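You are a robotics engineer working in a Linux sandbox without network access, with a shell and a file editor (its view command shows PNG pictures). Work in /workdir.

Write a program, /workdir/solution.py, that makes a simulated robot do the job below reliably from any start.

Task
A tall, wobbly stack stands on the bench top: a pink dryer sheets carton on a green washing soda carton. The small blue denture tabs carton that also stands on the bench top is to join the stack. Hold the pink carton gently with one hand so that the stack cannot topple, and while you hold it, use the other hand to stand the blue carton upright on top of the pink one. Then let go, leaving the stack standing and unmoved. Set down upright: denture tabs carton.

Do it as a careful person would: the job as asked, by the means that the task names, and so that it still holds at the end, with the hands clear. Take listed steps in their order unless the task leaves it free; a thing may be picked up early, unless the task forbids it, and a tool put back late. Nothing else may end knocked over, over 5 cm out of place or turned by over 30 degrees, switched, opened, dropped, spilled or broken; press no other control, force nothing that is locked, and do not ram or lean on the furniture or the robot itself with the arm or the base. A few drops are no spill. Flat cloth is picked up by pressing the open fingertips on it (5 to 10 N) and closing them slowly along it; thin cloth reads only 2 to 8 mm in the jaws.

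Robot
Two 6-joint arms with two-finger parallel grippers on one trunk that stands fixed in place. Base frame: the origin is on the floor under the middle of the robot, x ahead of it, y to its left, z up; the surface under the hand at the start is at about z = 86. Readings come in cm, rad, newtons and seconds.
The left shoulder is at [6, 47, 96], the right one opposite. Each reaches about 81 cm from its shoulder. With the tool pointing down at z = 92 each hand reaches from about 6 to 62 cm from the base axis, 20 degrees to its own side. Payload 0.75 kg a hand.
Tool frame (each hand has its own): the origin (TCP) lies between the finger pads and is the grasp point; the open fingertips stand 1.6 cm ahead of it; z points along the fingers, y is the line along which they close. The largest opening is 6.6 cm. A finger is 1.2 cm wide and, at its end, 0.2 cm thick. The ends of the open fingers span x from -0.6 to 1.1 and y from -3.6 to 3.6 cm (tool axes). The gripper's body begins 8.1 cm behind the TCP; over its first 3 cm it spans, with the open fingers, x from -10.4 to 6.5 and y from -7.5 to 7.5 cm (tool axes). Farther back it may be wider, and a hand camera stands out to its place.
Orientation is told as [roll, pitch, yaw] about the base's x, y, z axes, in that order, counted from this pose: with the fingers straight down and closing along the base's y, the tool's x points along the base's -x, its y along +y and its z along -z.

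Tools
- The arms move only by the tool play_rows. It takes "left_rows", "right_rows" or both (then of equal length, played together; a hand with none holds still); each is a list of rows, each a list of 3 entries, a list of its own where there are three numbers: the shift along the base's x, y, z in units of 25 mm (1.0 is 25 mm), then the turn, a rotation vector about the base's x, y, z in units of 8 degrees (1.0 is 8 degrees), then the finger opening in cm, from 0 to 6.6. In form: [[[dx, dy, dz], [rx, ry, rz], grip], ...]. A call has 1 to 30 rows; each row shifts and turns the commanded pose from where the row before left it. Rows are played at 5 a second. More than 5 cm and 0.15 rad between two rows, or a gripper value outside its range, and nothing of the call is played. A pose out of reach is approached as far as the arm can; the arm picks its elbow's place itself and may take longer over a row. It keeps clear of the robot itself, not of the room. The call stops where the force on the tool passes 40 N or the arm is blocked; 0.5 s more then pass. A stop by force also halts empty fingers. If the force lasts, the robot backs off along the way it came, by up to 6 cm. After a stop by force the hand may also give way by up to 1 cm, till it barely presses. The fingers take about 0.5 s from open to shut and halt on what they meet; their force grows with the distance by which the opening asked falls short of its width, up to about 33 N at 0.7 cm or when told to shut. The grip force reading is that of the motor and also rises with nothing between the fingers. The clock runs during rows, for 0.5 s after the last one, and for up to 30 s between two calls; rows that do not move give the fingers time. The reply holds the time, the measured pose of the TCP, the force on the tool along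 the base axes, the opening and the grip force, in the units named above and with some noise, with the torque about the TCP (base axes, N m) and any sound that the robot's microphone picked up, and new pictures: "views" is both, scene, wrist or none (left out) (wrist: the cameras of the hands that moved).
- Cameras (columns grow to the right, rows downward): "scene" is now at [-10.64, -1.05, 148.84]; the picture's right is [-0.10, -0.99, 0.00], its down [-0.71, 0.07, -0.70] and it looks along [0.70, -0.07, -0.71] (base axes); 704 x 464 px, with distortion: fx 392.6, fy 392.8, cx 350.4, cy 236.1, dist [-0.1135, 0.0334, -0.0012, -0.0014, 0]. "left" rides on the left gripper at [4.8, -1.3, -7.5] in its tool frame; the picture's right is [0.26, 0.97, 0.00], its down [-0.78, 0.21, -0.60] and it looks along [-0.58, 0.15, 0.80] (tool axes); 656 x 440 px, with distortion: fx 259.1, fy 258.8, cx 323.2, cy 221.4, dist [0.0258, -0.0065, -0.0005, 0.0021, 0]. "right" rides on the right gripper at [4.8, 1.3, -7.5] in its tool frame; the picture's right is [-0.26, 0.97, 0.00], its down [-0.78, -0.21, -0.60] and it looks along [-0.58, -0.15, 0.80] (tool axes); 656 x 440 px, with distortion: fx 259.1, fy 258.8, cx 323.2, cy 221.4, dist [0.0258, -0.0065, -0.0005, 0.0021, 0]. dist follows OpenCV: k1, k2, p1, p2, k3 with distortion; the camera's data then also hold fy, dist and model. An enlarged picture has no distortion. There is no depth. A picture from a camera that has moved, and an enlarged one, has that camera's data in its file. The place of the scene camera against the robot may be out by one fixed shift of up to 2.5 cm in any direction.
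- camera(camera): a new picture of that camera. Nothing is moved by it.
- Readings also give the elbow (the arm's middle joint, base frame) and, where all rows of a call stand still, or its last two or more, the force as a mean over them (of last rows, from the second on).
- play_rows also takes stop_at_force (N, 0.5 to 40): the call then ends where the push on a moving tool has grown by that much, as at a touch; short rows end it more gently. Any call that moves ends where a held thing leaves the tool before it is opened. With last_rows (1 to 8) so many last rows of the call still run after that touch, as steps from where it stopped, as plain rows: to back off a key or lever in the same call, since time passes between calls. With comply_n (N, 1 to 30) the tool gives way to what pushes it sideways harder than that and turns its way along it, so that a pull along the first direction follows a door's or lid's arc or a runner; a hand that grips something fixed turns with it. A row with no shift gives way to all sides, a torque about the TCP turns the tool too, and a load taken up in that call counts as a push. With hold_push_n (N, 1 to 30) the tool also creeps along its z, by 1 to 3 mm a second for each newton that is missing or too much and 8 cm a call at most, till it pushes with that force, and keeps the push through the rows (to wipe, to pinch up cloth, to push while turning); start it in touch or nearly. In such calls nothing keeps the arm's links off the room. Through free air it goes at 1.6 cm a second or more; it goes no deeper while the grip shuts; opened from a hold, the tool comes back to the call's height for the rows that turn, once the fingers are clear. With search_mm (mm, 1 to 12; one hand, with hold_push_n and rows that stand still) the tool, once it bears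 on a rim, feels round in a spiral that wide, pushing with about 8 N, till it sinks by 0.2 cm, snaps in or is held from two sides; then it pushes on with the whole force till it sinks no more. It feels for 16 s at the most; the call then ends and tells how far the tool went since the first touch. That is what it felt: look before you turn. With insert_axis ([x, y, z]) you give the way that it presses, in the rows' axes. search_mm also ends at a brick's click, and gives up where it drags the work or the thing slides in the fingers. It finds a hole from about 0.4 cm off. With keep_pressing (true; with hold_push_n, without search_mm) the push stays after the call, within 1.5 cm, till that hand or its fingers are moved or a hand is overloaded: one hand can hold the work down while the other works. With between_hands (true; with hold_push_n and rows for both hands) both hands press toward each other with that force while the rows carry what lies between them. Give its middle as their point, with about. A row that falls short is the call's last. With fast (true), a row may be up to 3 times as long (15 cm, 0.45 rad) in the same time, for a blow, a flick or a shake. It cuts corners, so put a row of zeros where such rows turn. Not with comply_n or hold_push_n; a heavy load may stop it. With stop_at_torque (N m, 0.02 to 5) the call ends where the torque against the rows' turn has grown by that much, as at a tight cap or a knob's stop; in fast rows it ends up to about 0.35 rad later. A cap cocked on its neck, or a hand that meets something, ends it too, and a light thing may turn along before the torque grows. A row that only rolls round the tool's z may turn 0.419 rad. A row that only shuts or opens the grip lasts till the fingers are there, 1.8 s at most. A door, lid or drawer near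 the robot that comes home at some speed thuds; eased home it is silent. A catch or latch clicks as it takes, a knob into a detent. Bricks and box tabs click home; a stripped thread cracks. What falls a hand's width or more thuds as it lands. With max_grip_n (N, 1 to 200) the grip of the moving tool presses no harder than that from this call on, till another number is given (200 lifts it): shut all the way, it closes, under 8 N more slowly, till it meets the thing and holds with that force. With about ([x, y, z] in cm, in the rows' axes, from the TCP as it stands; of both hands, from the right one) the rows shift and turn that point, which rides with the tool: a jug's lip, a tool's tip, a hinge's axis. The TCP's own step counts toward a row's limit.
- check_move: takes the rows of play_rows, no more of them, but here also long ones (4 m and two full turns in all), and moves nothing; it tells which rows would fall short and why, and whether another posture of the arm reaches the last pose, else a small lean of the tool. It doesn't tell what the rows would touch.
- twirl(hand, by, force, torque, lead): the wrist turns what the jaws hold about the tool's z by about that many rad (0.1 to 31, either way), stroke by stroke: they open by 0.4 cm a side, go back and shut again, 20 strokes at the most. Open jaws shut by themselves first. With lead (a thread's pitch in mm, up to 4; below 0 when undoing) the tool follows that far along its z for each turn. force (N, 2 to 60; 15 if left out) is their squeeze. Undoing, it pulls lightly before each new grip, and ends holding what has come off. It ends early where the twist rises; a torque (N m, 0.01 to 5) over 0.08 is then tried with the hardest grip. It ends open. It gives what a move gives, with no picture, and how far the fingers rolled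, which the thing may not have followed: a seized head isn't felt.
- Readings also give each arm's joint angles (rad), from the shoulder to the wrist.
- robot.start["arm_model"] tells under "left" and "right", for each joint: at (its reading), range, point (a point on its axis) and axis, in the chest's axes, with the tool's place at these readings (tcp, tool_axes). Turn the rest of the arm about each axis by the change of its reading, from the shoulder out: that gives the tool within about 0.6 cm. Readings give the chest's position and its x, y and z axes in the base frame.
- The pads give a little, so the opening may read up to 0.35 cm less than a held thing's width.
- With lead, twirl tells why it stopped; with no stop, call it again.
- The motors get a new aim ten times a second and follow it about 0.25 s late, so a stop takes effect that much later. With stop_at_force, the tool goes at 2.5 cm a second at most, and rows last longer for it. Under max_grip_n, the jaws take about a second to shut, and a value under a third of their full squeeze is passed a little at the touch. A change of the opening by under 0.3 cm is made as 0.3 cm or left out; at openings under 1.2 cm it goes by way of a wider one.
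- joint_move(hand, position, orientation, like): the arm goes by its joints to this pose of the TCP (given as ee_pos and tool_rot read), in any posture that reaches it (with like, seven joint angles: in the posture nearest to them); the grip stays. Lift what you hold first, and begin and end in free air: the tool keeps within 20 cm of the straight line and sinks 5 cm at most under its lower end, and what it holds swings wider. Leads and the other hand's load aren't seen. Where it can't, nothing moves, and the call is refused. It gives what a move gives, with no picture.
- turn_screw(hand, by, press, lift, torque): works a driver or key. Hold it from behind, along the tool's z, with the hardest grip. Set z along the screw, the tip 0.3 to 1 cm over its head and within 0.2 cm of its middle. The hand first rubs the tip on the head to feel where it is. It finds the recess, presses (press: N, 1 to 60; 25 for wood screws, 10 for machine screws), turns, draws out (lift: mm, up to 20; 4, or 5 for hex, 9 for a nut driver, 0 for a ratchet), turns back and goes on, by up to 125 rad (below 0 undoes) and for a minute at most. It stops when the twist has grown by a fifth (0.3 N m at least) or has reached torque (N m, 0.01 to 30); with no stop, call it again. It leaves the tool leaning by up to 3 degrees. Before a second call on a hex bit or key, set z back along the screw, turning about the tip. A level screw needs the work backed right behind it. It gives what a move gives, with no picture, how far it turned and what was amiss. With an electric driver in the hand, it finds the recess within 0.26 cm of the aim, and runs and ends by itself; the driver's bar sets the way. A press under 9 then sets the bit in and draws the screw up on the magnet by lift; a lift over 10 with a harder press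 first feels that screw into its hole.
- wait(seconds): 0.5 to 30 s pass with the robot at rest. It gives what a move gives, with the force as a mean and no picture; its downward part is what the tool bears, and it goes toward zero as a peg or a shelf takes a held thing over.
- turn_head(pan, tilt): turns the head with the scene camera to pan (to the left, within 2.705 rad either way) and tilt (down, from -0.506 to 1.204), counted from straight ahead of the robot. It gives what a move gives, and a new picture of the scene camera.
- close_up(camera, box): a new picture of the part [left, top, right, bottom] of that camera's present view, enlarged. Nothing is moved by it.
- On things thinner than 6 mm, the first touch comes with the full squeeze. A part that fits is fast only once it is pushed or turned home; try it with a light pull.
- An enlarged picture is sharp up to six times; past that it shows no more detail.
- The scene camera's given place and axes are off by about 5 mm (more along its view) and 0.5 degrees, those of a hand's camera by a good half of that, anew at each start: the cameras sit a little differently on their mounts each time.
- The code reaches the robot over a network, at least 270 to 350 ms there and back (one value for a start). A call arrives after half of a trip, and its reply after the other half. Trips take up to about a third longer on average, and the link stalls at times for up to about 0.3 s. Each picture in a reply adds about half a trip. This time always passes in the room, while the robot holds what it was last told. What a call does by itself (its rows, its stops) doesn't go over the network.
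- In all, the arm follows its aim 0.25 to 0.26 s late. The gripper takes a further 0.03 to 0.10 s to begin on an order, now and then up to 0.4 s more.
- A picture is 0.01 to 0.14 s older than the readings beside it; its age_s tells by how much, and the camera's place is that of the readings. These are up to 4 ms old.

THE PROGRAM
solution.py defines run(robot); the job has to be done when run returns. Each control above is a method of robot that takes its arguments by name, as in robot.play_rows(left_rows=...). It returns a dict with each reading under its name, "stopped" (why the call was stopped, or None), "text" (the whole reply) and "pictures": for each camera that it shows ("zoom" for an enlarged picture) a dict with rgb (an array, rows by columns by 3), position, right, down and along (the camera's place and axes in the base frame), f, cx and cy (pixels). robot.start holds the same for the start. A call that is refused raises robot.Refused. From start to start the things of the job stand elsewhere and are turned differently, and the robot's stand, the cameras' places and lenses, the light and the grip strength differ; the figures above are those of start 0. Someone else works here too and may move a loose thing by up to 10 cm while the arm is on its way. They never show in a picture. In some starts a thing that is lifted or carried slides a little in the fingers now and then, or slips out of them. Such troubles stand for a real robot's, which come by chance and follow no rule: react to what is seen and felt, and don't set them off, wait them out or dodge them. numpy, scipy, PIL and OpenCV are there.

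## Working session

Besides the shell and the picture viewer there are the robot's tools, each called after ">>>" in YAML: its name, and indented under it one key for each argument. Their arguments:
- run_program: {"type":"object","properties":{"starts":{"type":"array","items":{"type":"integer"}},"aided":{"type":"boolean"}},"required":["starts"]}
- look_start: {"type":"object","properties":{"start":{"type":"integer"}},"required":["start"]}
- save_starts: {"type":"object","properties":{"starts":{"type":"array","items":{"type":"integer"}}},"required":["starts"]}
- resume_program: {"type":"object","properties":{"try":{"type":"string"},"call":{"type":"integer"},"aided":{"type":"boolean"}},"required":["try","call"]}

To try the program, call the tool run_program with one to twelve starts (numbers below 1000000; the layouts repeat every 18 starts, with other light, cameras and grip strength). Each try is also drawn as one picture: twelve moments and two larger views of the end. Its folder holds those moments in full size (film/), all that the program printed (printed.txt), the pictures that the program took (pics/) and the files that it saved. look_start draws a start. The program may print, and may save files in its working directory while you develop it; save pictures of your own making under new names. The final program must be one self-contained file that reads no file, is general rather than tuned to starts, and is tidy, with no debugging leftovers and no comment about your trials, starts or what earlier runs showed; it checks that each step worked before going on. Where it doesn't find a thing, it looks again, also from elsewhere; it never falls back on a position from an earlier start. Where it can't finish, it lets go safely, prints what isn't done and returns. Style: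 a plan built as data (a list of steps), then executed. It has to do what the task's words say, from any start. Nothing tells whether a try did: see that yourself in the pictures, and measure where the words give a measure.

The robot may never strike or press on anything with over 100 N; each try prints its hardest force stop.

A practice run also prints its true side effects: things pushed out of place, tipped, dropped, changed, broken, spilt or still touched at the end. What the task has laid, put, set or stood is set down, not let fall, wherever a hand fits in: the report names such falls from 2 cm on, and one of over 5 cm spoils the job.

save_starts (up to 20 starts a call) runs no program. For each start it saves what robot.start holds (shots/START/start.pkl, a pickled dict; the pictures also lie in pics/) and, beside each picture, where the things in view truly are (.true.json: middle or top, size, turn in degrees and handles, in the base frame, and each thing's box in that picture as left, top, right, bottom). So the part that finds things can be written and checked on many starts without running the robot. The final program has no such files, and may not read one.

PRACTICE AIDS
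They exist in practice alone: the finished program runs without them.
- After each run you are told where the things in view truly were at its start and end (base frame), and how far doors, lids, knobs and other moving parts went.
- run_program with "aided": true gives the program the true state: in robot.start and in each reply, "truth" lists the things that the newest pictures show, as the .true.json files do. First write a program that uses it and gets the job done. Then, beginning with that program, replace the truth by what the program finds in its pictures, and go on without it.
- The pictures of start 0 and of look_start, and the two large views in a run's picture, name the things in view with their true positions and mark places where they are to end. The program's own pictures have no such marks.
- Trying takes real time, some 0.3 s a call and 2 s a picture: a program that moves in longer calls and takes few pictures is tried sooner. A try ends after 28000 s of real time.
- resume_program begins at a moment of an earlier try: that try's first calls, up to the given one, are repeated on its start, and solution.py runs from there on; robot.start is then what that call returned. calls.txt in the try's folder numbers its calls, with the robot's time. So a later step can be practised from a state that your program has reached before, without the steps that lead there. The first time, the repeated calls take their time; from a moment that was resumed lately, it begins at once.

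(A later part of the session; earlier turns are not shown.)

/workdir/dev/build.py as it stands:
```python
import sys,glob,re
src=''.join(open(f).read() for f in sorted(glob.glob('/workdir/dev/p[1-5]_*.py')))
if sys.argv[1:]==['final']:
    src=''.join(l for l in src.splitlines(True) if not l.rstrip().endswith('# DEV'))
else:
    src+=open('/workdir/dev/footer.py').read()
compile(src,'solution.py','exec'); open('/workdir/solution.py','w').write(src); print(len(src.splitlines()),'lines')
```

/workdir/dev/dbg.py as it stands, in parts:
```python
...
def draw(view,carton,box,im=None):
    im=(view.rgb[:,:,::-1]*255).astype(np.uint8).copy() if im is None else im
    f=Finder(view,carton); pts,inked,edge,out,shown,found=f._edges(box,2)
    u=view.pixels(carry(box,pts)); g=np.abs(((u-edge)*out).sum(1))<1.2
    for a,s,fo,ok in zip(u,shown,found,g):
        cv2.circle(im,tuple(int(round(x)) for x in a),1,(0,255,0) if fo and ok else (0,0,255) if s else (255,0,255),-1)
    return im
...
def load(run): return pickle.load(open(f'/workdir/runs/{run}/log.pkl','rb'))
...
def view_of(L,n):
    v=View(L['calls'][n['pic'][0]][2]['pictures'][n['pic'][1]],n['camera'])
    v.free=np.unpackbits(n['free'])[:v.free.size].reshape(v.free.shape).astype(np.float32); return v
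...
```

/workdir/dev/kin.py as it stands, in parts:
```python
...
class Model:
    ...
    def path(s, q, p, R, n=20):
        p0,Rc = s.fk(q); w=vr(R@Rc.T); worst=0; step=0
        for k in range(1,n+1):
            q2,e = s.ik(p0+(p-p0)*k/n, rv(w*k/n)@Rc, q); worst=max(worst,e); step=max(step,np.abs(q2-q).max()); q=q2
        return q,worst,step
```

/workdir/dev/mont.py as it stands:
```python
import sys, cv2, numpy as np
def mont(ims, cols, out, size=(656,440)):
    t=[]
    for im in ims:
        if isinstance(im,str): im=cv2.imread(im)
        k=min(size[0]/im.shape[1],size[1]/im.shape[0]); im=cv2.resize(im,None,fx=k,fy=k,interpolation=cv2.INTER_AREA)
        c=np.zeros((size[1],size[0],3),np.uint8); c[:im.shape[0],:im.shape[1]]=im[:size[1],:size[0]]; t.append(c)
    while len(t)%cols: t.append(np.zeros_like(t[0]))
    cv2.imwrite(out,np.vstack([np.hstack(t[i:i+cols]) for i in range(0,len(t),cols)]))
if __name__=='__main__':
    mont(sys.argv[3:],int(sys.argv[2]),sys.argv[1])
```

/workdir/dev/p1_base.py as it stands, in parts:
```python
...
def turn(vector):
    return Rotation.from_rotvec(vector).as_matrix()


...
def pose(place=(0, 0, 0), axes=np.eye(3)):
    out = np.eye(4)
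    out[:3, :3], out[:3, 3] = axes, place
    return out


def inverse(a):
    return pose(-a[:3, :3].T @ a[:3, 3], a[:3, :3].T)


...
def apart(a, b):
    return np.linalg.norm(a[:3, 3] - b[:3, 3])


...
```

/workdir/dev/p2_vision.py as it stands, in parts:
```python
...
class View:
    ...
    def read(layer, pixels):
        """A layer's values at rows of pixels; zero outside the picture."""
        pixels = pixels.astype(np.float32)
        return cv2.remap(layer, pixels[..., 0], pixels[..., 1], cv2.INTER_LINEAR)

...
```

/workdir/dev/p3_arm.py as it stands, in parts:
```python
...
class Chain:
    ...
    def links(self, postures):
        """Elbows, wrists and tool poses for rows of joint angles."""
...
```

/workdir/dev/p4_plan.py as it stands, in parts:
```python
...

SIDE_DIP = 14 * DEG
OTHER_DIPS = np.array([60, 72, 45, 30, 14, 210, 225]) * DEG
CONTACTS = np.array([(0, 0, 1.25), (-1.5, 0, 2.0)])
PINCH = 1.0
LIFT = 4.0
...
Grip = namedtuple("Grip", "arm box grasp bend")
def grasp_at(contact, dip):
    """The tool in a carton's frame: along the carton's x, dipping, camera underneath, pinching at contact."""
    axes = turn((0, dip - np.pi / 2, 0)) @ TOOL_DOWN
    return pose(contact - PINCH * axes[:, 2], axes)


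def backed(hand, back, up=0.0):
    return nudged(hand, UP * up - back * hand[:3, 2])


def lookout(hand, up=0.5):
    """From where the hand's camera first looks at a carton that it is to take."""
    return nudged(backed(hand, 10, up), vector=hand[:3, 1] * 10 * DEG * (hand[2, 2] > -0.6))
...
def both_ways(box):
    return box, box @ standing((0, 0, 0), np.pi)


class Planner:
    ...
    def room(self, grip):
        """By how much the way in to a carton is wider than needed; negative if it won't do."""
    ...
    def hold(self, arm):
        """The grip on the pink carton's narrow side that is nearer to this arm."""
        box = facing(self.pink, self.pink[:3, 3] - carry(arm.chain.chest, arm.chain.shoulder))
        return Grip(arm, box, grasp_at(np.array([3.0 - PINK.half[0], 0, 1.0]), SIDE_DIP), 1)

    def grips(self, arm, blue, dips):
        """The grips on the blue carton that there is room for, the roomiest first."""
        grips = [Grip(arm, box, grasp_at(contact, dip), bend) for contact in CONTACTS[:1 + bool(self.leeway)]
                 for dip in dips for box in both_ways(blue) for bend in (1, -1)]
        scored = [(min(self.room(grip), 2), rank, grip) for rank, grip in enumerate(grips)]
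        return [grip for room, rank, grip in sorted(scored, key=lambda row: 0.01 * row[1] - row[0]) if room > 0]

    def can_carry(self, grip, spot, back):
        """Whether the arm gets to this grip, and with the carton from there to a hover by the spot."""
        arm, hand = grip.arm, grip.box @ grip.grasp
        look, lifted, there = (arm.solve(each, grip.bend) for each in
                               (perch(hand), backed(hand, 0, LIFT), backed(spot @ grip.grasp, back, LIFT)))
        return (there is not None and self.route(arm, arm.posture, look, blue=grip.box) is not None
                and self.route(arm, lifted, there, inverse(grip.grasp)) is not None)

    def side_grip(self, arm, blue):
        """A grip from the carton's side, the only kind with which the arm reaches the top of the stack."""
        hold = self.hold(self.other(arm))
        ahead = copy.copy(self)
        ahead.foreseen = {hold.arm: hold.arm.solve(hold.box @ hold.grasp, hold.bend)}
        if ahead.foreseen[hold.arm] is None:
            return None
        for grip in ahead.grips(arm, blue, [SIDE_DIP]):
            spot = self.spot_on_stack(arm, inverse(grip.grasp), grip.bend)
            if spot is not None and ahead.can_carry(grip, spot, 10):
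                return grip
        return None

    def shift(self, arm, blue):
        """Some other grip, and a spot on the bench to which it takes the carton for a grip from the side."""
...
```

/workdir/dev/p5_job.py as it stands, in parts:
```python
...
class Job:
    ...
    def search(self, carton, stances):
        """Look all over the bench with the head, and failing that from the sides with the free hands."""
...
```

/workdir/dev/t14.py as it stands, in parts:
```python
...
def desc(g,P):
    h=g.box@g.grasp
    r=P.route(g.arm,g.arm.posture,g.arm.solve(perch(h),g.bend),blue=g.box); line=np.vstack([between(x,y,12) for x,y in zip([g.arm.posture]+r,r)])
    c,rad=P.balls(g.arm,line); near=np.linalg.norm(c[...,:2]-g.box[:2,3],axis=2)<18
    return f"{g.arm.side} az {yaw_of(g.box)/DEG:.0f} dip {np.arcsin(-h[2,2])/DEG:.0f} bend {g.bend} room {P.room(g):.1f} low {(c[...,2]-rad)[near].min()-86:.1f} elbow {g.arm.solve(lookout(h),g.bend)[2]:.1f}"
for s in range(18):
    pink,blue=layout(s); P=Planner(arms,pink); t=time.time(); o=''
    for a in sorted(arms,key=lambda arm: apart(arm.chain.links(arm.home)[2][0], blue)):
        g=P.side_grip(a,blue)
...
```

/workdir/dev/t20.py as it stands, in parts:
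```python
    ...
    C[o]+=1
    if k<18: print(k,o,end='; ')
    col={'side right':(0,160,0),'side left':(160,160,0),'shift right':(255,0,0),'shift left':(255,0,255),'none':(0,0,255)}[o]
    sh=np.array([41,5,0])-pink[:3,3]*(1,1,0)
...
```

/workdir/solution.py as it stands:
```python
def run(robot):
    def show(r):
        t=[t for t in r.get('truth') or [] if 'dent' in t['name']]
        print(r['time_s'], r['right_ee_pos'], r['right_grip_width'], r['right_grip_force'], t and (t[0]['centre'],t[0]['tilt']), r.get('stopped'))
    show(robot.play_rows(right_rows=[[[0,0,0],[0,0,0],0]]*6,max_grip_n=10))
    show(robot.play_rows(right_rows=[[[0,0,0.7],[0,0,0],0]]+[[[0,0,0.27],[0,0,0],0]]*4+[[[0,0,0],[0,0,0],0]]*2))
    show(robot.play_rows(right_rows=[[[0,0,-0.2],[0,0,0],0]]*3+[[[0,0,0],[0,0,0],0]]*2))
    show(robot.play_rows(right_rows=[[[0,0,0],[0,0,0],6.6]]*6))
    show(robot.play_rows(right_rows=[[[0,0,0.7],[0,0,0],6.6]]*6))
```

```bash
cd /workdir/dev
python3 - <<'E'
def sub(f,a,b):
    s=open(f).read(); assert s.count(a)==1,(f,a,s.count(a)); open(f,'w').write(s.replace(a,b))
f='p4_plan.py'
sub(f,'''SIDE_DIP = 14 * DEG
OTHER_DIPS = np.array([60, 72, 45, 30, 14, 210, 225]) * DEG
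CONTACTS = np.array([(0, 0, 1.25), (-1.5, 0, 2.0)])
''','')
sub(f,'''    """The tool in a carton's frame: along the carton's x, dipping, camera underneath, pinching at contact."""
    axes = turn((0, dip - np.pi / 2, 0)) @ TOOL_DOWN
    return pose(contact - PINCH * axes[:, 2], axes)
''','''    """The tool in a carton's frame: along the carton's x, dipping, camera underneath, pinching at contact."""
    axes = turn((0, dip * DEG - np.pi / 2, 0)) @ TOOL_DOWN
    return pose(contact - PINCH * axes[:, 2], axes)


# The deepest grasps come first: they leave the carton the most room to slide before it is lost.
SIDE_GRASPS = [grasp_at((0, 0, 1.25), 14), grasp_at((0, 0, 2.2), 10), grasp_at((-1.5, 0, 1.25), 14)]
OTHER_GRASPS = [grasp_at(contact, dip) for contact in ((0, 0, 1.25), (0, 0, 2.8), (-1.5, 0, 2.8))
                for dip in (60, 72, 45, 30, 14)] + [grasp_at((0, 0, 0), dip) for dip in (210, 225)]
HOLDING_GRASP = grasp_at((3.0 - PINK.half[0], 0, 1.0), 10)
''')
sub(f,'grasp_at(np.array([3.0 - PINK.half[0], 0, 1.0]), SIDE_DIP), 1)','HOLDING_GRASP, 1)')
s=open(f).read(); a=s.index('    def grips('); b=s.index('    def can_carry')
s=s[:a]+'''    def grips(self, arm, blue, grasps):
        """The grips on the blue carton that there is room for; the tight ones come last."""
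        grips = [Grip(arm, box, grasp, bend) for grasp in grasps for box in both_ways(blue) for bend in (1, -1)]
        scored = [(min(self.room(grip), 0.8), rank, grip) for rank, grip in enumerate(grips)]
        return [grip for room, rank, grip in sorted(scored, key=lambda row: 0.01 * row[1] - row[0]) if room > 0]

'''+s[b:]
s=s.replace('[SIDE_DIP]','SIDE_GRASPS').replace('OTHER_DIPS','OTHER_GRASPS').replace('self.grips(each, spot, SIDE_GRASPS)','self.grips(each, spot, SIDE_GRASPS[:1])')
open(f,'w').write(s)
E
sed -i 's/dip {np.arcsin(-h\[2,2\])\/DEG:.0f} bend/dip {np.arcsin(-h[2,2])\/DEG:.0f} c {(g.grasp[:3,3]+g.grasp[:3,2])[::2]} bend/' t14.py; python3 t14.py
python3 - <<'E'
s=open('t20.py').read()
a=s.index("    for a in sorted(arms"); b=s.index("    C[o]+=1")
s=s[:a]+'''    for a,P.leeway in sorted(itertools.product(arms,(0,0.7)),key=lambda o:(o[1],apart(o[0].chain.links(o[0].home)[2][0],blue))):
        if P.side_grip(a,blue): o='side '+a.side; break
        if P.shift(a,blue): o='shift '+a.side; break
    C['lee']+=o!='none' and P.leeway>0
'''+s[b:]
s=s.replace("    if k<18: print(k,o,end='; ')\n","")
open('t20.py','w').write(s)
E
python3 t20.py
```

```text
0 [ 37.6 -32. ] SIDE right az -2 dip 14 c [0.   1.25] bend 1 room 1.1 low 12.8 elbow 2.7 place az 90 tilt 5 q5min 0.49 gap 5.7 t0.4
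1 [52.6 -9.9] SIDE right az 9 dip 14 c [0.   1.25] bend 1 room 1.1 low 12.8 elbow 2.0 place az 78 tilt 5 q5min 0.34 gap 3.0 t0.4
2 [ 44.  -15.8] SHIFT right az 88 dip 72 c [0.  2.8] bend 1 room 0.3 low 18.2 elbow 1.3 to [ 39. -19.] 75 z 4.0..4.2 t0.4
3 [ 33.  -25.1] SIDE right az 2 dip 14 c [0.   1.25] bend 1 room 1.1 low 12.8 elbow 2.6 place az 90 tilt 6 q5min 0.43 gap 5.7 t0.4
4 [ 36.9 -15.8] SIDE right az -43 dip 14 c [0.   1.25] bend 1 room 1.1 low 12.8 elbow 1.2 place az 90 tilt 22 q5min 0.49 gap 3.6 t0.4
5 [ 28.6 -24.2] SIDE right az 0 dip 14 c [0.   1.25] bend 1 room 1.1 low 12.8 elbow 2.5 place az 90 tilt 6 q5min 0.45 gap 5.6 t0.4
6 [35.4 -8.8] SIDE right az 47 dip 10 c [0.  2.2] bend -1 room 1.4 low 13.1 elbow 2.7 place az 90 tilt 4 q5min 0.43 gap 5.3 t0.4
7 [ 47.1 -22.9] SIDE right az 5 dip 14 c [0.   1.25] bend 1 room 1.1 low 12.8 elbow 2.5 place az 78 tilt 3 q5min 0.42 gap 5.8 t0.4
8 [ 44.3 -13.2] SIDE right az 26 dip 14 c [0.   1.25] bend 1 room 1.1 low 12.8 elbow 2.5 place az 90 tilt 4 q5min 0.39 gap 5.9 t0.4
9 [33. -7.] SIDE right az -15 dip 14 c [0.   1.25] bend 1 room 1.1 low 12.8 elbow 1.5 place az 90 tilt 10 q5min 0.55 gap 3.9 t0.4
10 [ 30.9 -21.2] SIDE right az 74 dip 14 c [0.   1.25] bend 1 room 1.1 low 12.8 elbow 2.7 place az 90 tilt 1 q5min 0.91 gap 3.5 t0.4
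11 [ 33.  -20.6] SIDE right az 51 dip 14 c [0.   1.25] bend -1 room 1.1 low 12.8 elbow 2.9 place az 90 tilt 4 q5min 0.46 gap 3.5 t0.4
12 [ 41.6 -21.8] SHIFT right az 96 dip 72 c [0.   1.25] bend 1 room 0.9 low 16.6 elbow 1.5 to [ 39. -19.] 75 z 4.0..4.0 t0.4
13 [ 43.5 -23.8] SHIFT right az 81 dip 72 c [0.  2.8] bend 1 room 0.9 low 18.2 elbow 1.5 to [ 39. -24.] 75 z 4.0..4.1 t0.4
14 [38.1 -7.4] SHIFT right az 104 dip 60 c [0.   1.25] bend 1 room 0.9 low 15.7 elbow 1.4 to [ 39. -19.] 75 z 4.0..4.3 t0.5
15 [ 38.9 -24.2] SIDE right az -53 dip 14 c [0.   1.25] bend 1 room 1.1 low 12.8 elbow 1.5 place az 90 tilt 15 q5min 0.62 gap 3.6 t0.4
16 [35.8 -7.3] SIDE right az 74 dip 14 c [0.   1.25] bend 1 room 1.1 low 12.8 elbow 2.4 place az 90 tilt 3 q5min 0.80 gap 6.4 t0.4
17 [31.9 -2.2] SIDE left az -54 dip 10 c [0.  2.2] bend -1 room 1.4 low 13.1 elbow 2.4 place az -90 tilt 12 q5min 0.17 gap 3.5 t0.5
Counter({'side right': 148, 'shift right': 51, 'lee': 7, 'none': 7, 'side left': 3}) 45.448776721954346
```

View /workdir/v/a.png

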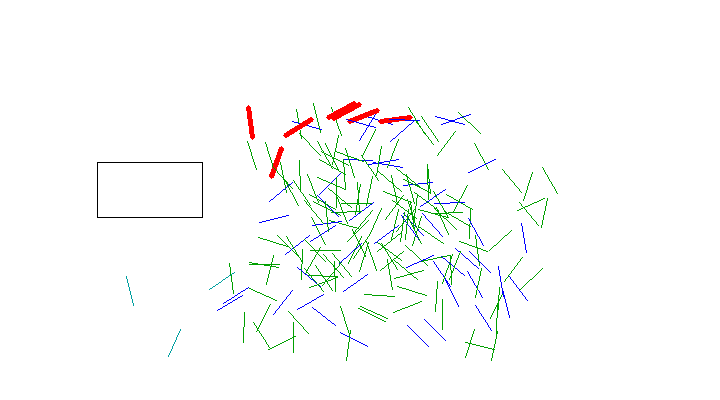

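```bash
cd /workdir; cat > dev/summ.py <<'E'
import sys,glob,re
from dbg import *
for d in sorted(glob.glob(f'/workdir/runs/{sys.argv[1]}_start*'),key=lambda d:int(d.split('start')[1])):
    T=open(d+'/log.txt').read().split('\n'); L=load(d.split('/')[-1])
    sup={}
    for n in L['notes']: k=n['pic'][1][0]+n['what'][0]; sup[k]=min(sup.get(k,(9,9)),(round(n['support'],2),round(n['match'],2)))
    end=[l for l in T if '  stack ' in l]; tb=[l for l in T if 'truth dent' in l]; tp=[l for l in T if 'truth dryer' in l]
    print(d.split('/')[-1],len(L['calls']),' '.join(f'{k}:{a:.2f}/{b:.2f}' for k,(a,b) in sup.items() if a<0.6), 'miss',sum('  miss ' in l for l in T),'load',sum('  load ' in l for l in T),end and end[-1].split('stack')[1],tb and tb[-1].split('dentu')[1],tp and tp[-1].split('dryer')[1])
    for l in T:
        if re.search(r'!!|STOP|sound|\] grip |Trace|mount.*False',l): print('   ',l[:150])
E
python3 dev/build.py
```

```text
1314 lines
```

>>> run_program:
  starts: [22,29,7,13,16,38]
  aided: true

```text
start 22: the program ran to its end; ended at 148 s after 57 calls; force stops 0; side effects: none; picture: runs/012_start22/film.png
truly, at the start (base frame, cm): dryer sheets box middle [41.0, 5.0, 108.5], turned -90.0 degrees; denture tabs box middle [36.9, -15.8, 91.2], turned -43.0 degrees; hair colour box middle [35.0, 30.0, 91.2], turned -90.0 degrees; toothbrush head middle [58.8, -53.0, 104.9], turned -90.0 degrees; ultraviolet steriliser box start button middle [52.8, 45.9, 91.2], slid to -0.0 (shut 0.0, open 0.3); electric toothbrush power button middle [57.4, -53.0, 96.5], slid to -0.0 (shut 0.0, open 0.3); ultraviolet steriliser box lid middle [54.9, 59.0, 91.7], turned to -0.0 degrees (shut 0.0, open 100.0); electric toothbrush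 middle [59.0, -53.0, 93.5], turned -90.0 degrees; ultraviolet steriliser box middle [55.0, 56.6, 88.5], turned -90.0 degrees; brush washer pad middle [57.0, 33.0, 89.3], turned to 0.0 degrees (shut 0.0, open 360.0); brush washer middle [57.0, 31.5, 89.8], turned -90.0 degrees; bench jug middle [57.5, -25.0, 93.2], turned 0.0 degrees; brush washer switch middle [55.8, 26.1, 89.3], slid to 0.0 (shut 0.0, open 1.8); rechargeable battery middle [51.9, -70.0, 86.7], turned -94.0 degrees
truly, at the end (base frame, cm): dryer sheets box middle [40.8, 5.1, 108.5], turned -90.0 degrees; denture tabs box middle [40.4, 5.1, 121.2], turned 91.0 degrees; hair colour box middle [35.0, 30.0, 91.2], turned -90.0 degrees; toothbrush head middle [58.8, -53.0, 104.9], turned -90.0 degrees; ultraviolet steriliser box start button middle [52.8, 45.9, 91.2], slid to -0.0 (shut 0.0, open 0.3); electric toothbrush power button middle [57.4, -53.0, 96.5], slid to -0.0 (shut 0.0, open 0.3); ultraviolet steriliser box lid middle [54.9, 59.0, 91.7], turned to -0.0 degrees (shut 0.0, open 100.0); electric toothbrush middle [59.0, -53.0, 93.5], turned -90.0 degrees; ultraviolet steriliser box middle [55.0, 56.6, 88.5], turned -90.0 degrees; brush washer pad middle [57.0, 33.0, 89.3], turned to 0.0 degrees (shut 0.0, open 360.0); brush washer middle [57.0, 31.5, 89.8], turned -90.0 degrees; bench jug middle [57.5, -25.0, 93.2], turned 0.0 degrees; brush washer switch middle [55.8, 26.1, 89.3], slid to 0.0 (shut 0.0, open 1.8); rechargeable battery middle [51.9, -70.0, 86.7], turned -94.0 degrees
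truly, parts that move: ultraviolet steriliser box start button slides from 0 (shut) to 3 (open) mm: -0 at the start, -0 to -0 on the way, -0 at the end; electric toothbrush power button slides from 0 (shut) to 3 (open) mm: -0 at the start, -0 to -0 on the way, -0 at the end; ultraviolet steriliser box lid turns from 0 (shut) to 100 (open) degrees: -0 at the start, -0 to -0 on the way, -0 at the end; brush washer pad turns from 0 (shut) to 360 (open) degrees: 0 at the start, 0 to 0 on the way, 0 at the end; brush washer switch slides from 0 (shut) to 18 (open) mm: 0 at the start, 0 to 0 on the way, 0 at the end; bench third top drawer slides from 0 (shut) to 400 (open) mm: 0 at the start, 0 to 0 on the way, 0 at the end; wax warmer lid turns from 0 (shut) to 105 (open) degrees: -0 at the start, -0 to -0 on the way, -0 at the end
Done: the blue carton stands on the stack, and both hands are clear.
calls 57 time 147.9

start 29: the program ran to its end; ended at 157 s after 60 calls; force stops 0; side effects: none; picture: runs/012_start29/film.png
truly, at the start (base frame, cm): dryer sheets box middle [41.0, 5.0, 108.5], turned -90.0 degrees; denture tabs box middle [33.0, -20.6, 91.2], turned -129.0 degrees; hair colour box middle [35.0, 30.0, 91.2], turned -90.0 degrees; toothbrush head middle [58.8, -53.0, 104.9], turned -90.0 degrees; ultraviolet steriliser box start button middle [52.8, 45.9, 91.2], slid to -0.0 (shut 0.0, open 0.3); electric toothbrush power button middle [57.4, -53.0, 96.5], slid to -0.0 (shut 0.0, open 0.3); ultraviolet steriliser box lid middle [54.9, 59.0, 91.7], turned to -0.0 degrees (shut 0.0, open 100.0); electric toothbrush middle [59.0, -53.0, 93.5], turned -90.0 degrees; ultraviolet steriliser box middle [55.0, 56.6, 88.5],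 turned -90.0 degrees; brush washer pad middle [57.0, 33.0, 89.3], turned to 0.0 degrees (shut 0.0, open 360.0); bench jug middle [57.5, -25.0, 93.2], turned 0.0 degrees; brush washer middle [57.0, 31.5, 89.8], turned -90.0 degrees; rechargeable battery middle [51.9, -70.0, 86.7], turned -94.0 degrees
truly, at the end (base frame, cm): dryer sheets box middle [41.0, 5.1, 108.5], turned -90.0 degrees; denture tabs box middle [40.6, 4.9, 121.2], turned -91.0 degrees; hair colour box middle [35.0, 30.0, 91.2], turned -90.0 degrees; toothbrush head middle [58.8, -53.0, 104.9], turned -90.0 degrees; ultraviolet steriliser box start button middle [52.8, 45.9, 91.2], slid to -0.0 (shut 0.0, open 0.3); electric toothbrush power button middle [57.4, -53.0, 96.5], slid to -0.0 (shut 0.0, open 0.3); ultraviolet steriliser box lid middle [54.9, 59.0, 91.7], turned to -0.0 degrees (shut 0.0, open 100.0); electric toothbrush middle [59.0, -53.0, 93.5], turned -90.0 degrees; ultraviolet steriliser box middle [55.0, 56.6, 88.5], turned -90.0 degrees; brush washer pad middle [57.0, 33.0, 89.3], turned to 0.0 degrees (shut 0.0, open 360.0); bench jug middle [57.5, -25.0, 93.2], turned 0.0 degrees; brush washer middle [57.0, 31.5, 89.8], turned -90.0 degrees; brush washer switch middle [55.8, 26.1, 89.3], slid to 0.0 (shut 0.0, open 1.8); rechargeable battery middle [51.9, -70.0, 86.7], turned -94.0 degrees
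truly, parts that move: ultraviolet steriliser box start button slides from 0 (shut) to 3 (open) mm: -0 at the start, -0 to -0 on the way, -0 at the end; electric toothbrush power button slides from 0 (shut) to 3 (open) mm: -0 at the start, -0 to -0 on the way, -0 at the end; ultraviolet steriliser box lid turns from 0 (shut) to 100 (open) degrees: -0 at the start, -0 to -0 on the way, -0 at the end; brush washer pad turns from 0 (shut) to 360 (open) degrees: 0 at the start, 0 to 0 on the way, 0 at the end; brush washer switch slides from 0 (shut) to 18 (open) mm: 0 at the start, 0 to 0 on the way, 0 at the end; bench third top drawer slides from 0 (shut) to 400 (open) mm: 0 at the start, 0 to 0 on the way, 0 at the end; wax warmer lid turns from 0 (shut) to 105 (open) degrees: -0 at the start, -0 to -0 on the way, -0 at the end
Done: the blue carton stands on the stack, and both hands are clear.
calls 60 time 156.7

start 7: the program ran to its end; ended at 197 s after 77 calls; force stops 0; side effects: none; picture: runs/012_start7/film.png
truly, at the start (base frame, cm): dryer sheets box middle [46.0, 5.0, 108.5], turned -90.0 degrees; denture tabs box middle [47.1, -22.9, 91.2], turned -175.0 degrees; hair colour box middle [40.0, 30.0, 91.2], turned -90.0 degrees; toothbrush head middle [63.8, -53.0, 104.9], turned -90.0 degrees; ultraviolet steriliser box start button middle [57.8, 45.9, 91.2], slid to -0.0 (shut 0.0, open 0.3); electric toothbrush power button middle [62.4, -53.0, 96.5], slid to -0.0 (shut 0.0, open 0.3); ultraviolet steriliser box lid middle [59.9, 59.0, 91.7], turned to -0.0 degrees (shut 0.0, open 100.0); electric toothbrush middle [64.0, -53.0, 93.5], turned -90.0 degrees; ultraviolet steriliser box middle [60.0, 56.6, 88.5], turned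 -90.0 degrees; brush washer pad middle [62.0, 33.0, 89.3], turned to 0.0 degrees (shut 0.0, open 360.0); brush washer middle [62.0, 31.5, 89.8], turned -90.0 degrees; bench jug middle [62.5, -25.0, 93.2], turned 0.0 degrees
truly, at the end (base frame, cm): dryer sheets box middle [46.0, 5.1, 108.5], turned -91.0 degrees; denture tabs box middle [45.3, 5.0, 121.2], turned -102.0 degrees; hair colour box middle [40.0, 30.0, 91.2], turned -90.0 degrees; toothbrush head middle [63.8, -53.0, 104.9], turned -90.0 degrees; ultraviolet steriliser box start button middle [57.8, 45.9, 91.2], slid to -0.0 (shut 0.0, open 0.3); electric toothbrush power button middle [62.4, -53.0, 96.5], slid to -0.0 (shut 0.0, open 0.3); ultraviolet steriliser box lid middle [59.9, 59.0, 91.7], turned to -0.0 degrees (shut 0.0, open 100.0); ultraviolet steriliser box middle [60.0, 56.6, 88.5], turned -90.0 degrees; electric toothbrush middle [64.0, -53.0, 93.5], turned -90.0 degrees; brush washer pad middle [62.0, 33.0, 89.3], turned to 0.0 degrees (shut 0.0, open 360.0); bench light switch middle [14.0, -88.6, 115.0], turned to 14.0 degrees (shut 0.0, open 14.0)
truly, parts that move: ultraviolet steriliser box start button slides from 0 (shut) to 3 (open) mm: -0 at the start, -0 to -0 on the way, -0 at the end; electric toothbrush power button slides from 0 (shut) to 3 (open) mm: -0 at the start, -0 to -0 on the way, -0 at the end; ultraviolet steriliser box lid turns from 0 (shut) to 100 (open) degrees: -0 at the start, -0 to -0 on the way, -0 at the end; brush washer pad turns from 0 (shut) to 360 (open) degrees: 0 at the start, 0 to 0 on the way, 0 at the end; brush washer switch slides from 0 (shut) to 18 (open) mm: 0 at the start, 0 to 0 on the way, 0 at the end; bench third top drawer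 slides from 0 (shut) to 400 (open) mm: 0 at the start, 0 to 0 on the way, 0 at the end; straightener arm turns from 0 (shut) to 9 (open) degrees: 9 at the start, 9 to 9 on the way, 9 at the end; wax warmer dial turns from 0 (shut) to 180 (open) degrees: 0 at the start, 0 to 0 on the way, 0 at the end
Could not pick up the blue carton: the blue carton has slid in the fingers.
Done: the blue carton stands on the stack, and both hands are clear.
calls 77 time 196.3

start 13: the program ran to its end; ended at 126 s after 50 calls; force stops 0; side effects: none; picture: runs/012_start13/film.png
truly, at the start (base frame, cm): dryer sheets box middle [41.0, 0.0, 108.5], turned -90.0 degrees; denture tabs box middle [43.5, -23.8, 91.2], turned 81.0 degrees; toothbrush head middle [58.8, -58.0, 104.9], turned -90.0 degrees; hair colour box middle [35.0, 25.0, 91.2], turned -90.0 degrees; ultraviolet steriliser box start button middle [52.8, 40.9, 91.2], slid to -0.0 (shut 0.0, open 0.3); electric toothbrush power button middle [57.4, -58.0, 96.5], slid to -0.0 (shut 0.0, open 0.3); ultraviolet steriliser box lid middle [54.9, 54.0, 91.7], turned to -0.0 degrees (shut 0.0, open 100.0); ultraviolet steriliser box middle [55.0, 51.6, 88.5], turned -90.0 degrees; electric toothbrush middle [59.0, -58.0, 93.5], turned -90.0 degrees; bench jug middle [57.5, -30.0, 93.2], turned 0.0 degrees; brush washer pad middle [57.0, 28.0, 89.3], turned to 0.0 degrees (shut 0.0, open 360.0); brush washer middle [57.0, 26.5, 89.8], turned -90.0 degrees
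truly, at the end (base frame, cm): dryer sheets box middle [40.9, 0.1, 108.5], turned -90.0 degrees; denture tabs box middle [40.6, 0.0, 121.2], turned 90.0 degrees; toothbrush head middle [58.8, -58.0, 104.9], turned -90.0 degrees; hair colour box middle [35.0, 25.0, 91.2], turned -90.0 degrees; ultraviolet steriliser box start button middle [52.8, 40.9, 91.2], slid to -0.0 (shut 0.0, open 0.3); electric toothbrush power button middle [57.4, -58.0, 96.5], slid to -0.0 (shut 0.0, open 0.3); ultraviolet steriliser box lid middle [54.9, 54.0, 91.7], turned to -0.0 degrees (shut 0.0, open 100.0); ultraviolet steriliser box middle [55.0, 51.6, 88.5], turned -90.0 degrees; electric toothbrush middle [59.0, -58.0, 93.5], turned -90.0 degrees; bench jug middle [57.5, -30.0, 93.2], turned 0.0 degrees; brush washer pad middle [57.0, 28.0, 89.3], turned to 0.0 degrees (shut 0.0, open 360.0); brush washer middle [57.0, 26.5, 89.8], turned -90.0 degrees
truly, parts that move: ultraviolet steriliser box start button slides from 0 (shut) to 3 (open) mm: -0 at the start, -0 to -0 on the way, -0 at the end; electric toothbrush power button slides from 0 (shut) to 3 (open) mm: -0 at the start, -0 to -0 on the way, -0 at the end; ultraviolet steriliser box lid turns from 0 (shut) to 100 (open) degrees: -0 at the start, -0 to -0 on the way, -0 at the end; brush washer pad turns from 0 (shut) to 360 (open) degrees: 0 at the start, 0 to 0 on the way, 0 at the end; brush washer switch slides from 0 (shut) to 18 (open) mm: 0 at the start, 0 to 0 on the way, 0 at the end; straightener arm turns from 0 (shut) to 9 (open) degrees: 9 at the start, 9 to 9 on the way, 9 at the end; bench third top drawer slides from 0 (shut) to 400 (open) mm: 0 at the start, 0 to 0 on the way, 0 at the end; roller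 heater switch slides from 0 (shut) to 18 (open) mm: 0 at the start, 0 to 0 on the way, 0 at the end
Done: the blue carton stands on the stack, and both hands are clear.
calls 50 time 125.1

start 16: the program ran to its end; ended at 155 s after 64 calls; force stops 0; side effects: none; picture: runs/012_start16/film.png
truly, at the start (base frame, cm): dryer sheets box middle [41.0, 5.0, 108.5], turned -90.0 degrees; denture tabs box middle [35.8, -7.3, 91.2], turned 74.0 degrees; hair colour box middle [35.0, 30.0, 91.2], turned -90.0 degrees; toothbrush head middle [58.8, -53.0, 104.9], turned -90.0 degrees; ultraviolet steriliser box start button middle [52.8, 45.9, 91.2], slid to -0.0 (shut 0.0, open 0.3); electric toothbrush power button middle [57.4, -53.0, 96.5], slid to -0.0 (shut 0.0, open 0.3); ultraviolet steriliser box lid middle [54.9, 59.0, 91.7], turned to -0.0 degrees (shut 0.0, open 100.0); electric toothbrush middle [59.0, -53.0, 93.5], turned -90.0 degrees; ultraviolet steriliser box middle [55.0, 56.6, 88.5], turned -90.0 degrees; brush washer pad middle [57.0, 33.0, 89.3], turned to 0.0 degrees (shut 0.0, open 360.0); brush washer middle [57.0, 31.5, 89.8], turned -90.0 degrees; bench jug middle [57.5, -25.0, 93.2], turned 0.0 degrees; brush washer switch middle [55.8, 26.1, 89.3], slid to 0.0 (shut 0.0, open 1.8); rechargeable battery middle [51.9, -70.0, 86.7], turned -94.0 degrees
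truly, at the end (base frame, cm): dryer sheets box middle [41.0, 5.4, 108.5], turned -90.0 degrees; denture tabs box middle [40.7, 5.3, 121.2], turned 91.0 degrees; hair colour box middle [35.0, 30.0, 91.2], turned -90.0 degrees; toothbrush head middle [58.8, -53.0, 104.9], turned -90.0 degrees; ultraviolet steriliser box start button middle [52.8, 45.9, 91.2], slid to -0.0 (shut 0.0, open 0.3); electric toothbrush power button middle [57.4, -53.0, 96.5], slid to -0.0 (shut 0.0, open 0.3); ultraviolet steriliser box lid middle [54.9, 59.0, 91.7], turned to -0.0 degrees (shut 0.0, open 100.0); electric toothbrush middle [59.0, -53.0, 93.5], turned -90.0 degrees; ultraviolet steriliser box middle [55.0, 56.6, 88.5], turned -90.0 degrees; brush washer pad middle [57.0, 33.0, 89.3], turned to 0.0 degrees (shut 0.0, open 360.0); brush washer middle [57.0, 31.5, 89.8], turned -90.0 degrees; bench jug middle [57.5, -25.0, 93.2], turned 0.0 degrees; brush washer switch middle [55.8, 26.1, 89.3], slid to 0.0 (shut 0.0, open 1.8); rechargeable battery middle [51.9, -70.0, 86.7], turned -94.0 degrees
truly, parts that move: ultraviolet steriliser box start button slides from 0 (shut) to 3 (open) mm: -0 at the start, -0 to -0 on the way, -0 at the end; electric toothbrush power button slides from 0 (shut) to 3 (open) mm: -0 at the start, -0 to -0 on the way, -0 at the end; ultraviolet steriliser box lid turns from 0 (shut) to 100 (open) degrees: -0 at the start, -0 to -0 on the way, -0 at the end; brush washer pad turns from 0 (shut) to 360 (open) degrees: 0 at the start, 0 to 0 on the way, 0 at the end; brush washer switch slides from 0 (shut) to 18 (open) mm: 0 at the start, 0 to 0 on the way, 0 at the end; bench third top drawer slides from 0 (shut) to 400 (open) mm: 0 at the start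, 0 to 0 on the way, 0 at the end; wax warmer lid turns from 0 (shut) to 105 (open) degrees: -0 at the start, -0 to -0 on the way, -0 at the end
Done: the blue carton stands on the stack, and both hands are clear.
calls 64 time 154.2

start 38: the program ran to its end; ended at 195 s after 77 calls; force stops 0; side effects: none; picture: runs/012_start38/film.png
truly, at the start (base frame, cm): dryer sheets box middle [41.0, 5.0, 108.5], turned -90.0 degrees; denture tabs box middle [44.0, -15.8, 91.2], turned 88.0 degrees; hair colour box middle [35.0, 30.0, 91.2], turned -90.0 degrees; toothbrush head middle [58.8, -53.0, 104.9], turned -90.0 degrees; ultraviolet steriliser box start button middle [52.8, 45.9, 91.2], slid to -0.0 (shut 0.0, open 0.3); electric toothbrush power button middle [57.4, -53.0, 96.5], slid to -0.0 (shut 0.0, open 0.3); ultraviolet steriliser box lid middle [54.9, 59.0, 91.7], turned to -0.0 degrees (shut 0.0, open 100.0); electric toothbrush middle [59.0, -53.0, 93.5], turned -90.0 degrees; ultraviolet steriliser box middle [55.0, 56.6, 88.5], turned -90.0 degrees; brush washer pad middle [57.0, 33.0, 89.3], turned to 0.0 degrees (shut 0.0, open 360.0); bench jug middle [57.5, -25.0, 93.2], turned 0.0 degrees; brush washer middle [57.0, 31.5, 89.8], turned -90.0 degrees; brush washer switch middle [55.8, 26.1, 89.3], slid to 0.0 (shut 0.0, open 1.8); rechargeable battery middle [51.9, -70.0, 86.7], turned -94.0 degrees
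truly, at the end (base frame, cm): dryer sheets box middle [40.9, 5.1, 108.5], turned -91.0 degrees; denture tabs box middle [40.3, 5.1, 121.2], turned 86.0 degrees; hair colour box middle [35.0, 30.0, 91.2], turned -90.0 degrees; toothbrush head middle [58.8, -53.0, 104.9], turned -90.0 degrees; ultraviolet steriliser box start button middle [52.8, 45.9, 91.2], slid to -0.0 (shut 0.0, open 0.3); electric toothbrush power button middle [57.4, -53.0, 96.5], slid to -0.0 (shut 0.0, open 0.3); ultraviolet steriliser box lid middle [54.9, 59.0, 91.7], turned to -0.0 degrees (shut 0.0, open 100.0); electric toothbrush middle [59.0, -53.0, 93.5], turned -90.0 degrees; ultraviolet steriliser box middle [55.0, 56.6, 88.5], turned -90.0 degrees; brush washer pad middle [57.0, 33.0, 89.3], turned to 0.0 degrees (shut 0.0, open 360.0); brush washer middle [57.0, 31.5, 89.8], turned -90.0 degrees; bench jug middle [57.5, -25.0, 93.2], turned 0.0 degrees; brush washer switch middle [55.8, 26.1, 89.3], slid to 0.0 (shut 0.0, open 1.8); rechargeable battery middle [51.9, -70.0, 86.7], turned -94.0 degrees
truly, parts that move: ultraviolet steriliser box start button slides from 0 (shut) to 3 (open) mm: -0 at the start, -0 to -0 on the way, -0 at the end; electric toothbrush power button slides from 0 (shut) to 3 (open) mm: -0 at the start, -0 to -0 on the way, -0 at the end; ultraviolet steriliser box lid turns from 0 (shut) to 100 (open) degrees: -0 at the start, -0 to -0 on the way, -0 at the end; brush washer pad turns from 0 (shut) to 360 (open) degrees: 0 at the start, 0 to 0 on the way, 0 at the end; brush washer switch slides from 0 (shut) to 18 (open) mm: 0 at the start, 0 to 0 on the way, 0 at the end; roller heater switch slides from 0 (shut) to 18 (open) mm: 0 at the start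, 0 to 0 on the way, 0 at the end; bench third top drawer slides from 0 (shut) to 400 (open) mm: 0 at the start, 0 to 0 on the way, 0 at the end; straightener arm turns from 0 (shut) to 9 (open) degrees: 9 at the start, 9 to 9 on the way, 9 at the end
Done: the blue carton stands on the stack, and both hands are clear.
calls 77 time 194.1
```

```bash
cd /workdir; cd dev; python3 summ.py 012; grep -v -E "inspect|locate" ../runs/012_start7/log.txt | cut -c1-150 | sed -n 18,110p
```

```text
012_start7 77 zp:0.52/0.87 rb:0.39/0.70 miss 16 load 4  [-0.54 -0.14 12.75] tilt 0.7  ([45.3, 5.0, 121.2], -102.0, 0)  ([46.0, 5.1, 108.5], -91.0, 0)
    [6] grip right az 5 dip 14 bend 1 leeway 0.0 to False
    [27] !! the blue carton has slid in the fingers
    [41] grip right az 5 dip 14 bend 1 leeway 0.0 to False
012_start13 50 zb:0.59/0.86 miss 10 load 4  [-0.6  -0.08 12.75] tilt 1.0  ([40.6, 0.0, 121.2], 90.0, 0)  ([40.9, 0.1, 108.5], -90.0, 0)
    [6] grip right az 80 dip 14 bend 1 leeway 0.0 to False
012_start16 64 zb:0.56/0.93 miss 12 load 5  [-0.39 -0.06 12.75] tilt 0.8  ([40.7, 5.3, 121.2], 91.0, 0)  ([41.0, 5.4, 108.5], -90.0, 0)
    [6] grip right az 74 dip 14 bend 1 leeway 0.0 to False
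012_start22 57 zb:0.53/0.82 miss 10 load 5  [-0.46 -0.12 12.75] tilt 1.0  ([40.4, 5.1, 121.2], 91.0, 0)  ([40.8, 5.1, 108.5], -90.0, 0)
    [4] grip right az -43 dip 14 bend 1 leeway 0.0 to False
012_start29 60 zp:0.50/0.91 rb:0.39/0.66 miss 14 load 5  [-0.52 -0.26 12.75] tilt 0.7  ([40.6, 4.9, 121.2], -91.0, 0)  ([41.0, 5.1, 108.5], -90.0, 0)
    [5] grip right az 51 dip 14 bend -1 leeway 0.0 to False
012_start38 77 zb:0.52/0.87 miss 17 load 4  [-0.43 -0.12 12.75] tilt 0.8  ([40.3, 5.1, 121.2], 86.0, 0)  ([40.9, 5.1, 108.5], -91.0, 0)
    [5] grip right az 88 dip 72 bend 1 leeway 0.0 to (array([ 38., -18.]), 75)
    [29] grip right az 75 dip 14 bend 1 leeway 0.0 to False
[17]   gripped width 5.41
[17] == pick up the blue carton
[21]   miss [-0.6  -1.64  0.22] [ 1.8 -0.2 -1.6] off [ 0.52 -1.42  0.41] tw [ 1.9  0.1 -1.1]
[22]   miss [ 0.04  0.09 -0.17] [ 0.1 -0.8 -0.1] off [ 0.37 -1.39  0.32] tw [ 1.8 -0.7 -1.5]
[23]   miss [-0.13  0.08  0.11] [-0.2 -0.1 -1. ] off [ 0.46 -1.14  0.46] tw [ 2.1 -1.1 -2.3]
[24]   miss [0.01 0.02 0.17] [-0.   0.5 -0.1] off [ 0.54 -1.12  0.51] tw [ 2.1 -0.7 -2.5]
[25]   miss [ 0.1  -0.05  0.03] [0.3 0.  0.2] off [ 0.53 -1.11  0.42] tw [ 2.3 -0.8 -2.4]
[26]     truth dentu ([47.1, -22.9, 91.3], -175.0, 0)
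[26]   gripped width 4.42
[27]     truth dentu ([47.1, -23.0, 94.8], -176.0, 1)
[27] !! the blue carton has slid in the fingers
[28]     truth dentu ([45.4, -22.8, 92.6], -175.0, 2)
[30]     truth dentu ([46.8, -22.6, 92.9], -175.0, 0)
[31]     truth dentu ([46.8, -22.6, 91.2], -175.0, 0)
[31]   lower depth 0.7 miss [-0.06  0.02  0.32]
[32]     truth dryer ([46.0, 5.1, 108.5], -90.0, 0)
[32]     truth dentu ([47.0, -22.5, 91.2], -175.0, 0)
[32]   lower depth 1.3 miss [0.19 0.13 0.88]
[33]     truth dryer ([46.1, 5.1, 108.5], -90.0, 0)
[33]     truth dentu ([47.1, -22.5, 91.2], -175.0, 0)
[34]     truth dentu ([47.0, -22.5, 91.3], -175.0, 0)
[35]     truth dentu ([47.0, -22.5, 91.2], -175.0, 0)
[39] == find the blue carton
[41] == get a clear way to grip the blue carton
[41] grip right az 5 dip 14 bend 1 leeway 0.0 to False
[41] == hold the pink carton
[41] == pick up the blue carton
[45]   miss [-0.43 -1.62  0.21] [ 1.6 -0.  -1.6] off [ 0.5  -1.39  0.36] tw [ 1.8 -0.2 -1.2]
[46]   miss [ 0.23 -0.01 -0.02] [-0.2 -0.7 -0.6] off [ 0.35 -1.34  0.26] tw [ 1.8 -1.  -1.7]
[47]   miss [-0.04  0.13  0.15] [ 0.2  0.3 -0.7] off [ 0.48 -1.14  0.45] tw [ 2.1 -1.2 -2.4]
[48]   miss [0.12 0.06 0.06] [ 0.1  0.6 -0.2] off [ 0.57 -1.11  0.5 ] tw [ 2.2 -0.7 -2.5]
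[49]   miss [ 0.1  -0.02  0.19] [-0.1  0.5 -0. ] off [ 0.58 -1.11  0.51] tw [ 2.1 -0.2 -2.4]
[50]     truth dentu ([47.0, -22.6, 91.3], -175.0, 0)
[50]   gripped width 4.42
[51]     truth dentu ([47.0, -22.6, 95.0], -176.0, 0)
[51] == bring the blue carton to the stack
[52]     truth dentu ([45.9, -16.9, 123.0], -154.0, 5)
[53]     truth dentu ([42.9, -4.1, 126.7], -103.0, 4)
[54]   load [-2.5  -9.25  5.25] tilt 3.2
[54] == line the blue carton up over the pink one
[55]     truth dentu ([45.8, 5.1, 123.4], -102.0, 1)
[56]   load [0.45 0.05 1.95] tilt 0.7
[57]     truth dentu ([45.7, 5.2, 121.8], -102.0, 1)
[58]   load [0.23 0.12 0.39] tilt 0.6
[58] == stand the blue carton on the pink one
[59]     truth dentu ([45.7, 5.1, 121.9], -102.0, 1)
[60]     truth dentu ([45.4, 5.0, 121.2], -102.0, 0)
[60]     truth washi ([46.0, 4.9, 93.5], -90.0, 0)
[60]   lower depth 0.7 miss [-0.09 -0.05  0.47]
[61]     truth dryer ([46.0, 5.1, 108.5], -91.0, 0)
[61]     truth dentu ([45.3, 5.0, 121.2], -102.0, 0)
[61]   lower depth 1.3 miss [-0.21 -0.1   0.92]
[62]     truth dentu ([45.2, 5.0, 121.3], -102.0, 0)
[63]   load [-0.55 -0.1   0.  ] tilt 0.6
[63] == let go of the blue carton
[65]     truth dentu ([45.3, 5.0, 121.3], -102.0, 0)
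[66]     truth dryer ([46.0, 5.1, 108.5], -90.0, 0)
[66]     truth dentu ([45.3, 5.0, 121.2], -102.0, 0)
[67]     truth dentu ([45.3, 5.0, 121.3], -102.0, 0)
[67] == check that the blue carton stands
[68]   stack [-0.53 -0.17 12.75] tilt 0.7
[68] == let go of the pink carton
[70]     truth dryer ([46.0, 5.1, 108.5], -91.0, 0)
[70]     truth dentu ([45.3, 5.0, 121.2], -102.0, 0)
[74] == draw both hands clear
[76] == check that the stack stands unmoved
[77]   stack [-0.54 -0.14 12.75] tilt 0.7
```

```bash
cd /workdir/dev; cat > t27.py <<'E'
from dbg import *
import os
ims=[]
for d in sorted(glob.glob(f'/workdir/runs/{sys.argv[1]}_start*')):
    L=load(os.path.basename(d))
    for n in L['notes']:
        r=L['calls'][n['pic'][0]][2]
        if n['pic'][1] in('right','left') and r[n['pic'][1]+'_grip_width']<5:
            loc=inverse(n['guess'])@n['pose']
            print(os.path.basename(d),n['pic'],n['doubt'],loc[:3,3],Rotation.from_matrix(loc[:3,:3]).as_rotvec()/DEG,round(n['support'],2),round(n['match'],2))
            if n['support']<0.6 or len(ims)<1:
                ims.append(draw(view_of(L,n),BLUE,n['pose']))
while len(ims)%3: ims.append(ims[0]*0)
cv2.imwrite('../v/a.png',cv2.resize(np.vstack([np.hstack(ims[k:k+3]) for k in range(0,min(len(ims),6),3)]),None,fx=.8,fy=.8))
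E
python3 t27.py 012
```

```text
012_start13 (25, 'right') 1.0 [ 0.05 -0.    0.05] [ 0.06 -1.22 -1.06] 0.76 0.7
012_start13 (26, 'right') 1.0 [-0.01 -0.   -0.  ] [ 0.07  0.2  -0.09] 0.76 0.7
012_start16 (28, 'right') 1.0 [ 0.06 -0.06  0.04] [ 0.08 -1.06 -0.51] 0.76 0.52
012_start16 (30, 'right') 1.0 [-0.  0.  0.] [ 0.09  0.15 -0.09] 0.8 0.69
012_start22 (23, 'right') 1.0 [ 0.12 -0.05  0.17] [ 0.26  0.51 -1.09] 0.77 0.7
012_start22 (26, 'right') 1.0 [ 0.    0.   -0.01] [-0.11 -0.19  0.08] 0.77 0.7
012_start29 (29, 'right') 1.0 [-0.02 -0.07  0.23] [-0.67 -1.16  5.2 ] 0.62 0.71
012_start29 (31, 'right') 1.0 [0.   0.04 0.07] [1.3  1.44 1.04] 0.63 0.74
012_start38 (14, 'right') 1.0 [ 0.01  0.01 -1.4 ] [ 0.27 -0.71 -0.22] 0.77 0.79
012_start38 (15, 'right') 1.0 [-0.   -0.    0.01] [ 0.01 -0.01 -0.01] 0.78 0.8
012_start38 (50, 'right') 1.0 [ 0.05 -0.    0.09] [ 0.03  0.05 -0.25] 0.84 0.58
012_start38 (52, 'right') 1.0 [ 0.01 -0.01 -0.48] [ 0.03 -0.78  1.04] 0.86 0.72
012_start7 (26, 'right') 1.0 [ 1.73 -0.54  2.47] [ 0.82  1.68 -0.34] 0.42 0.71
012_start7 (27, 'right') 1.0 [ 0.1  -0.15  0.08] [ 0.14 -0.92 -0.84] 0.39 0.7
012_start7 (27, 'right') 2.3 [ 0.21 -0.24  0.17] [-0.22 -2.14 -0.78] 0.42 0.67
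012_start7 (50, 'right') 1.0 [ 0.1  -0.05  0.18] [-0.06  0.53 -0.13] 0.73 0.66
012_start7 (52, 'right') 1.0 [ 0.02 -0.02  0.05] [ 0.41  0.65 -0.18] 0.75 0.61
```

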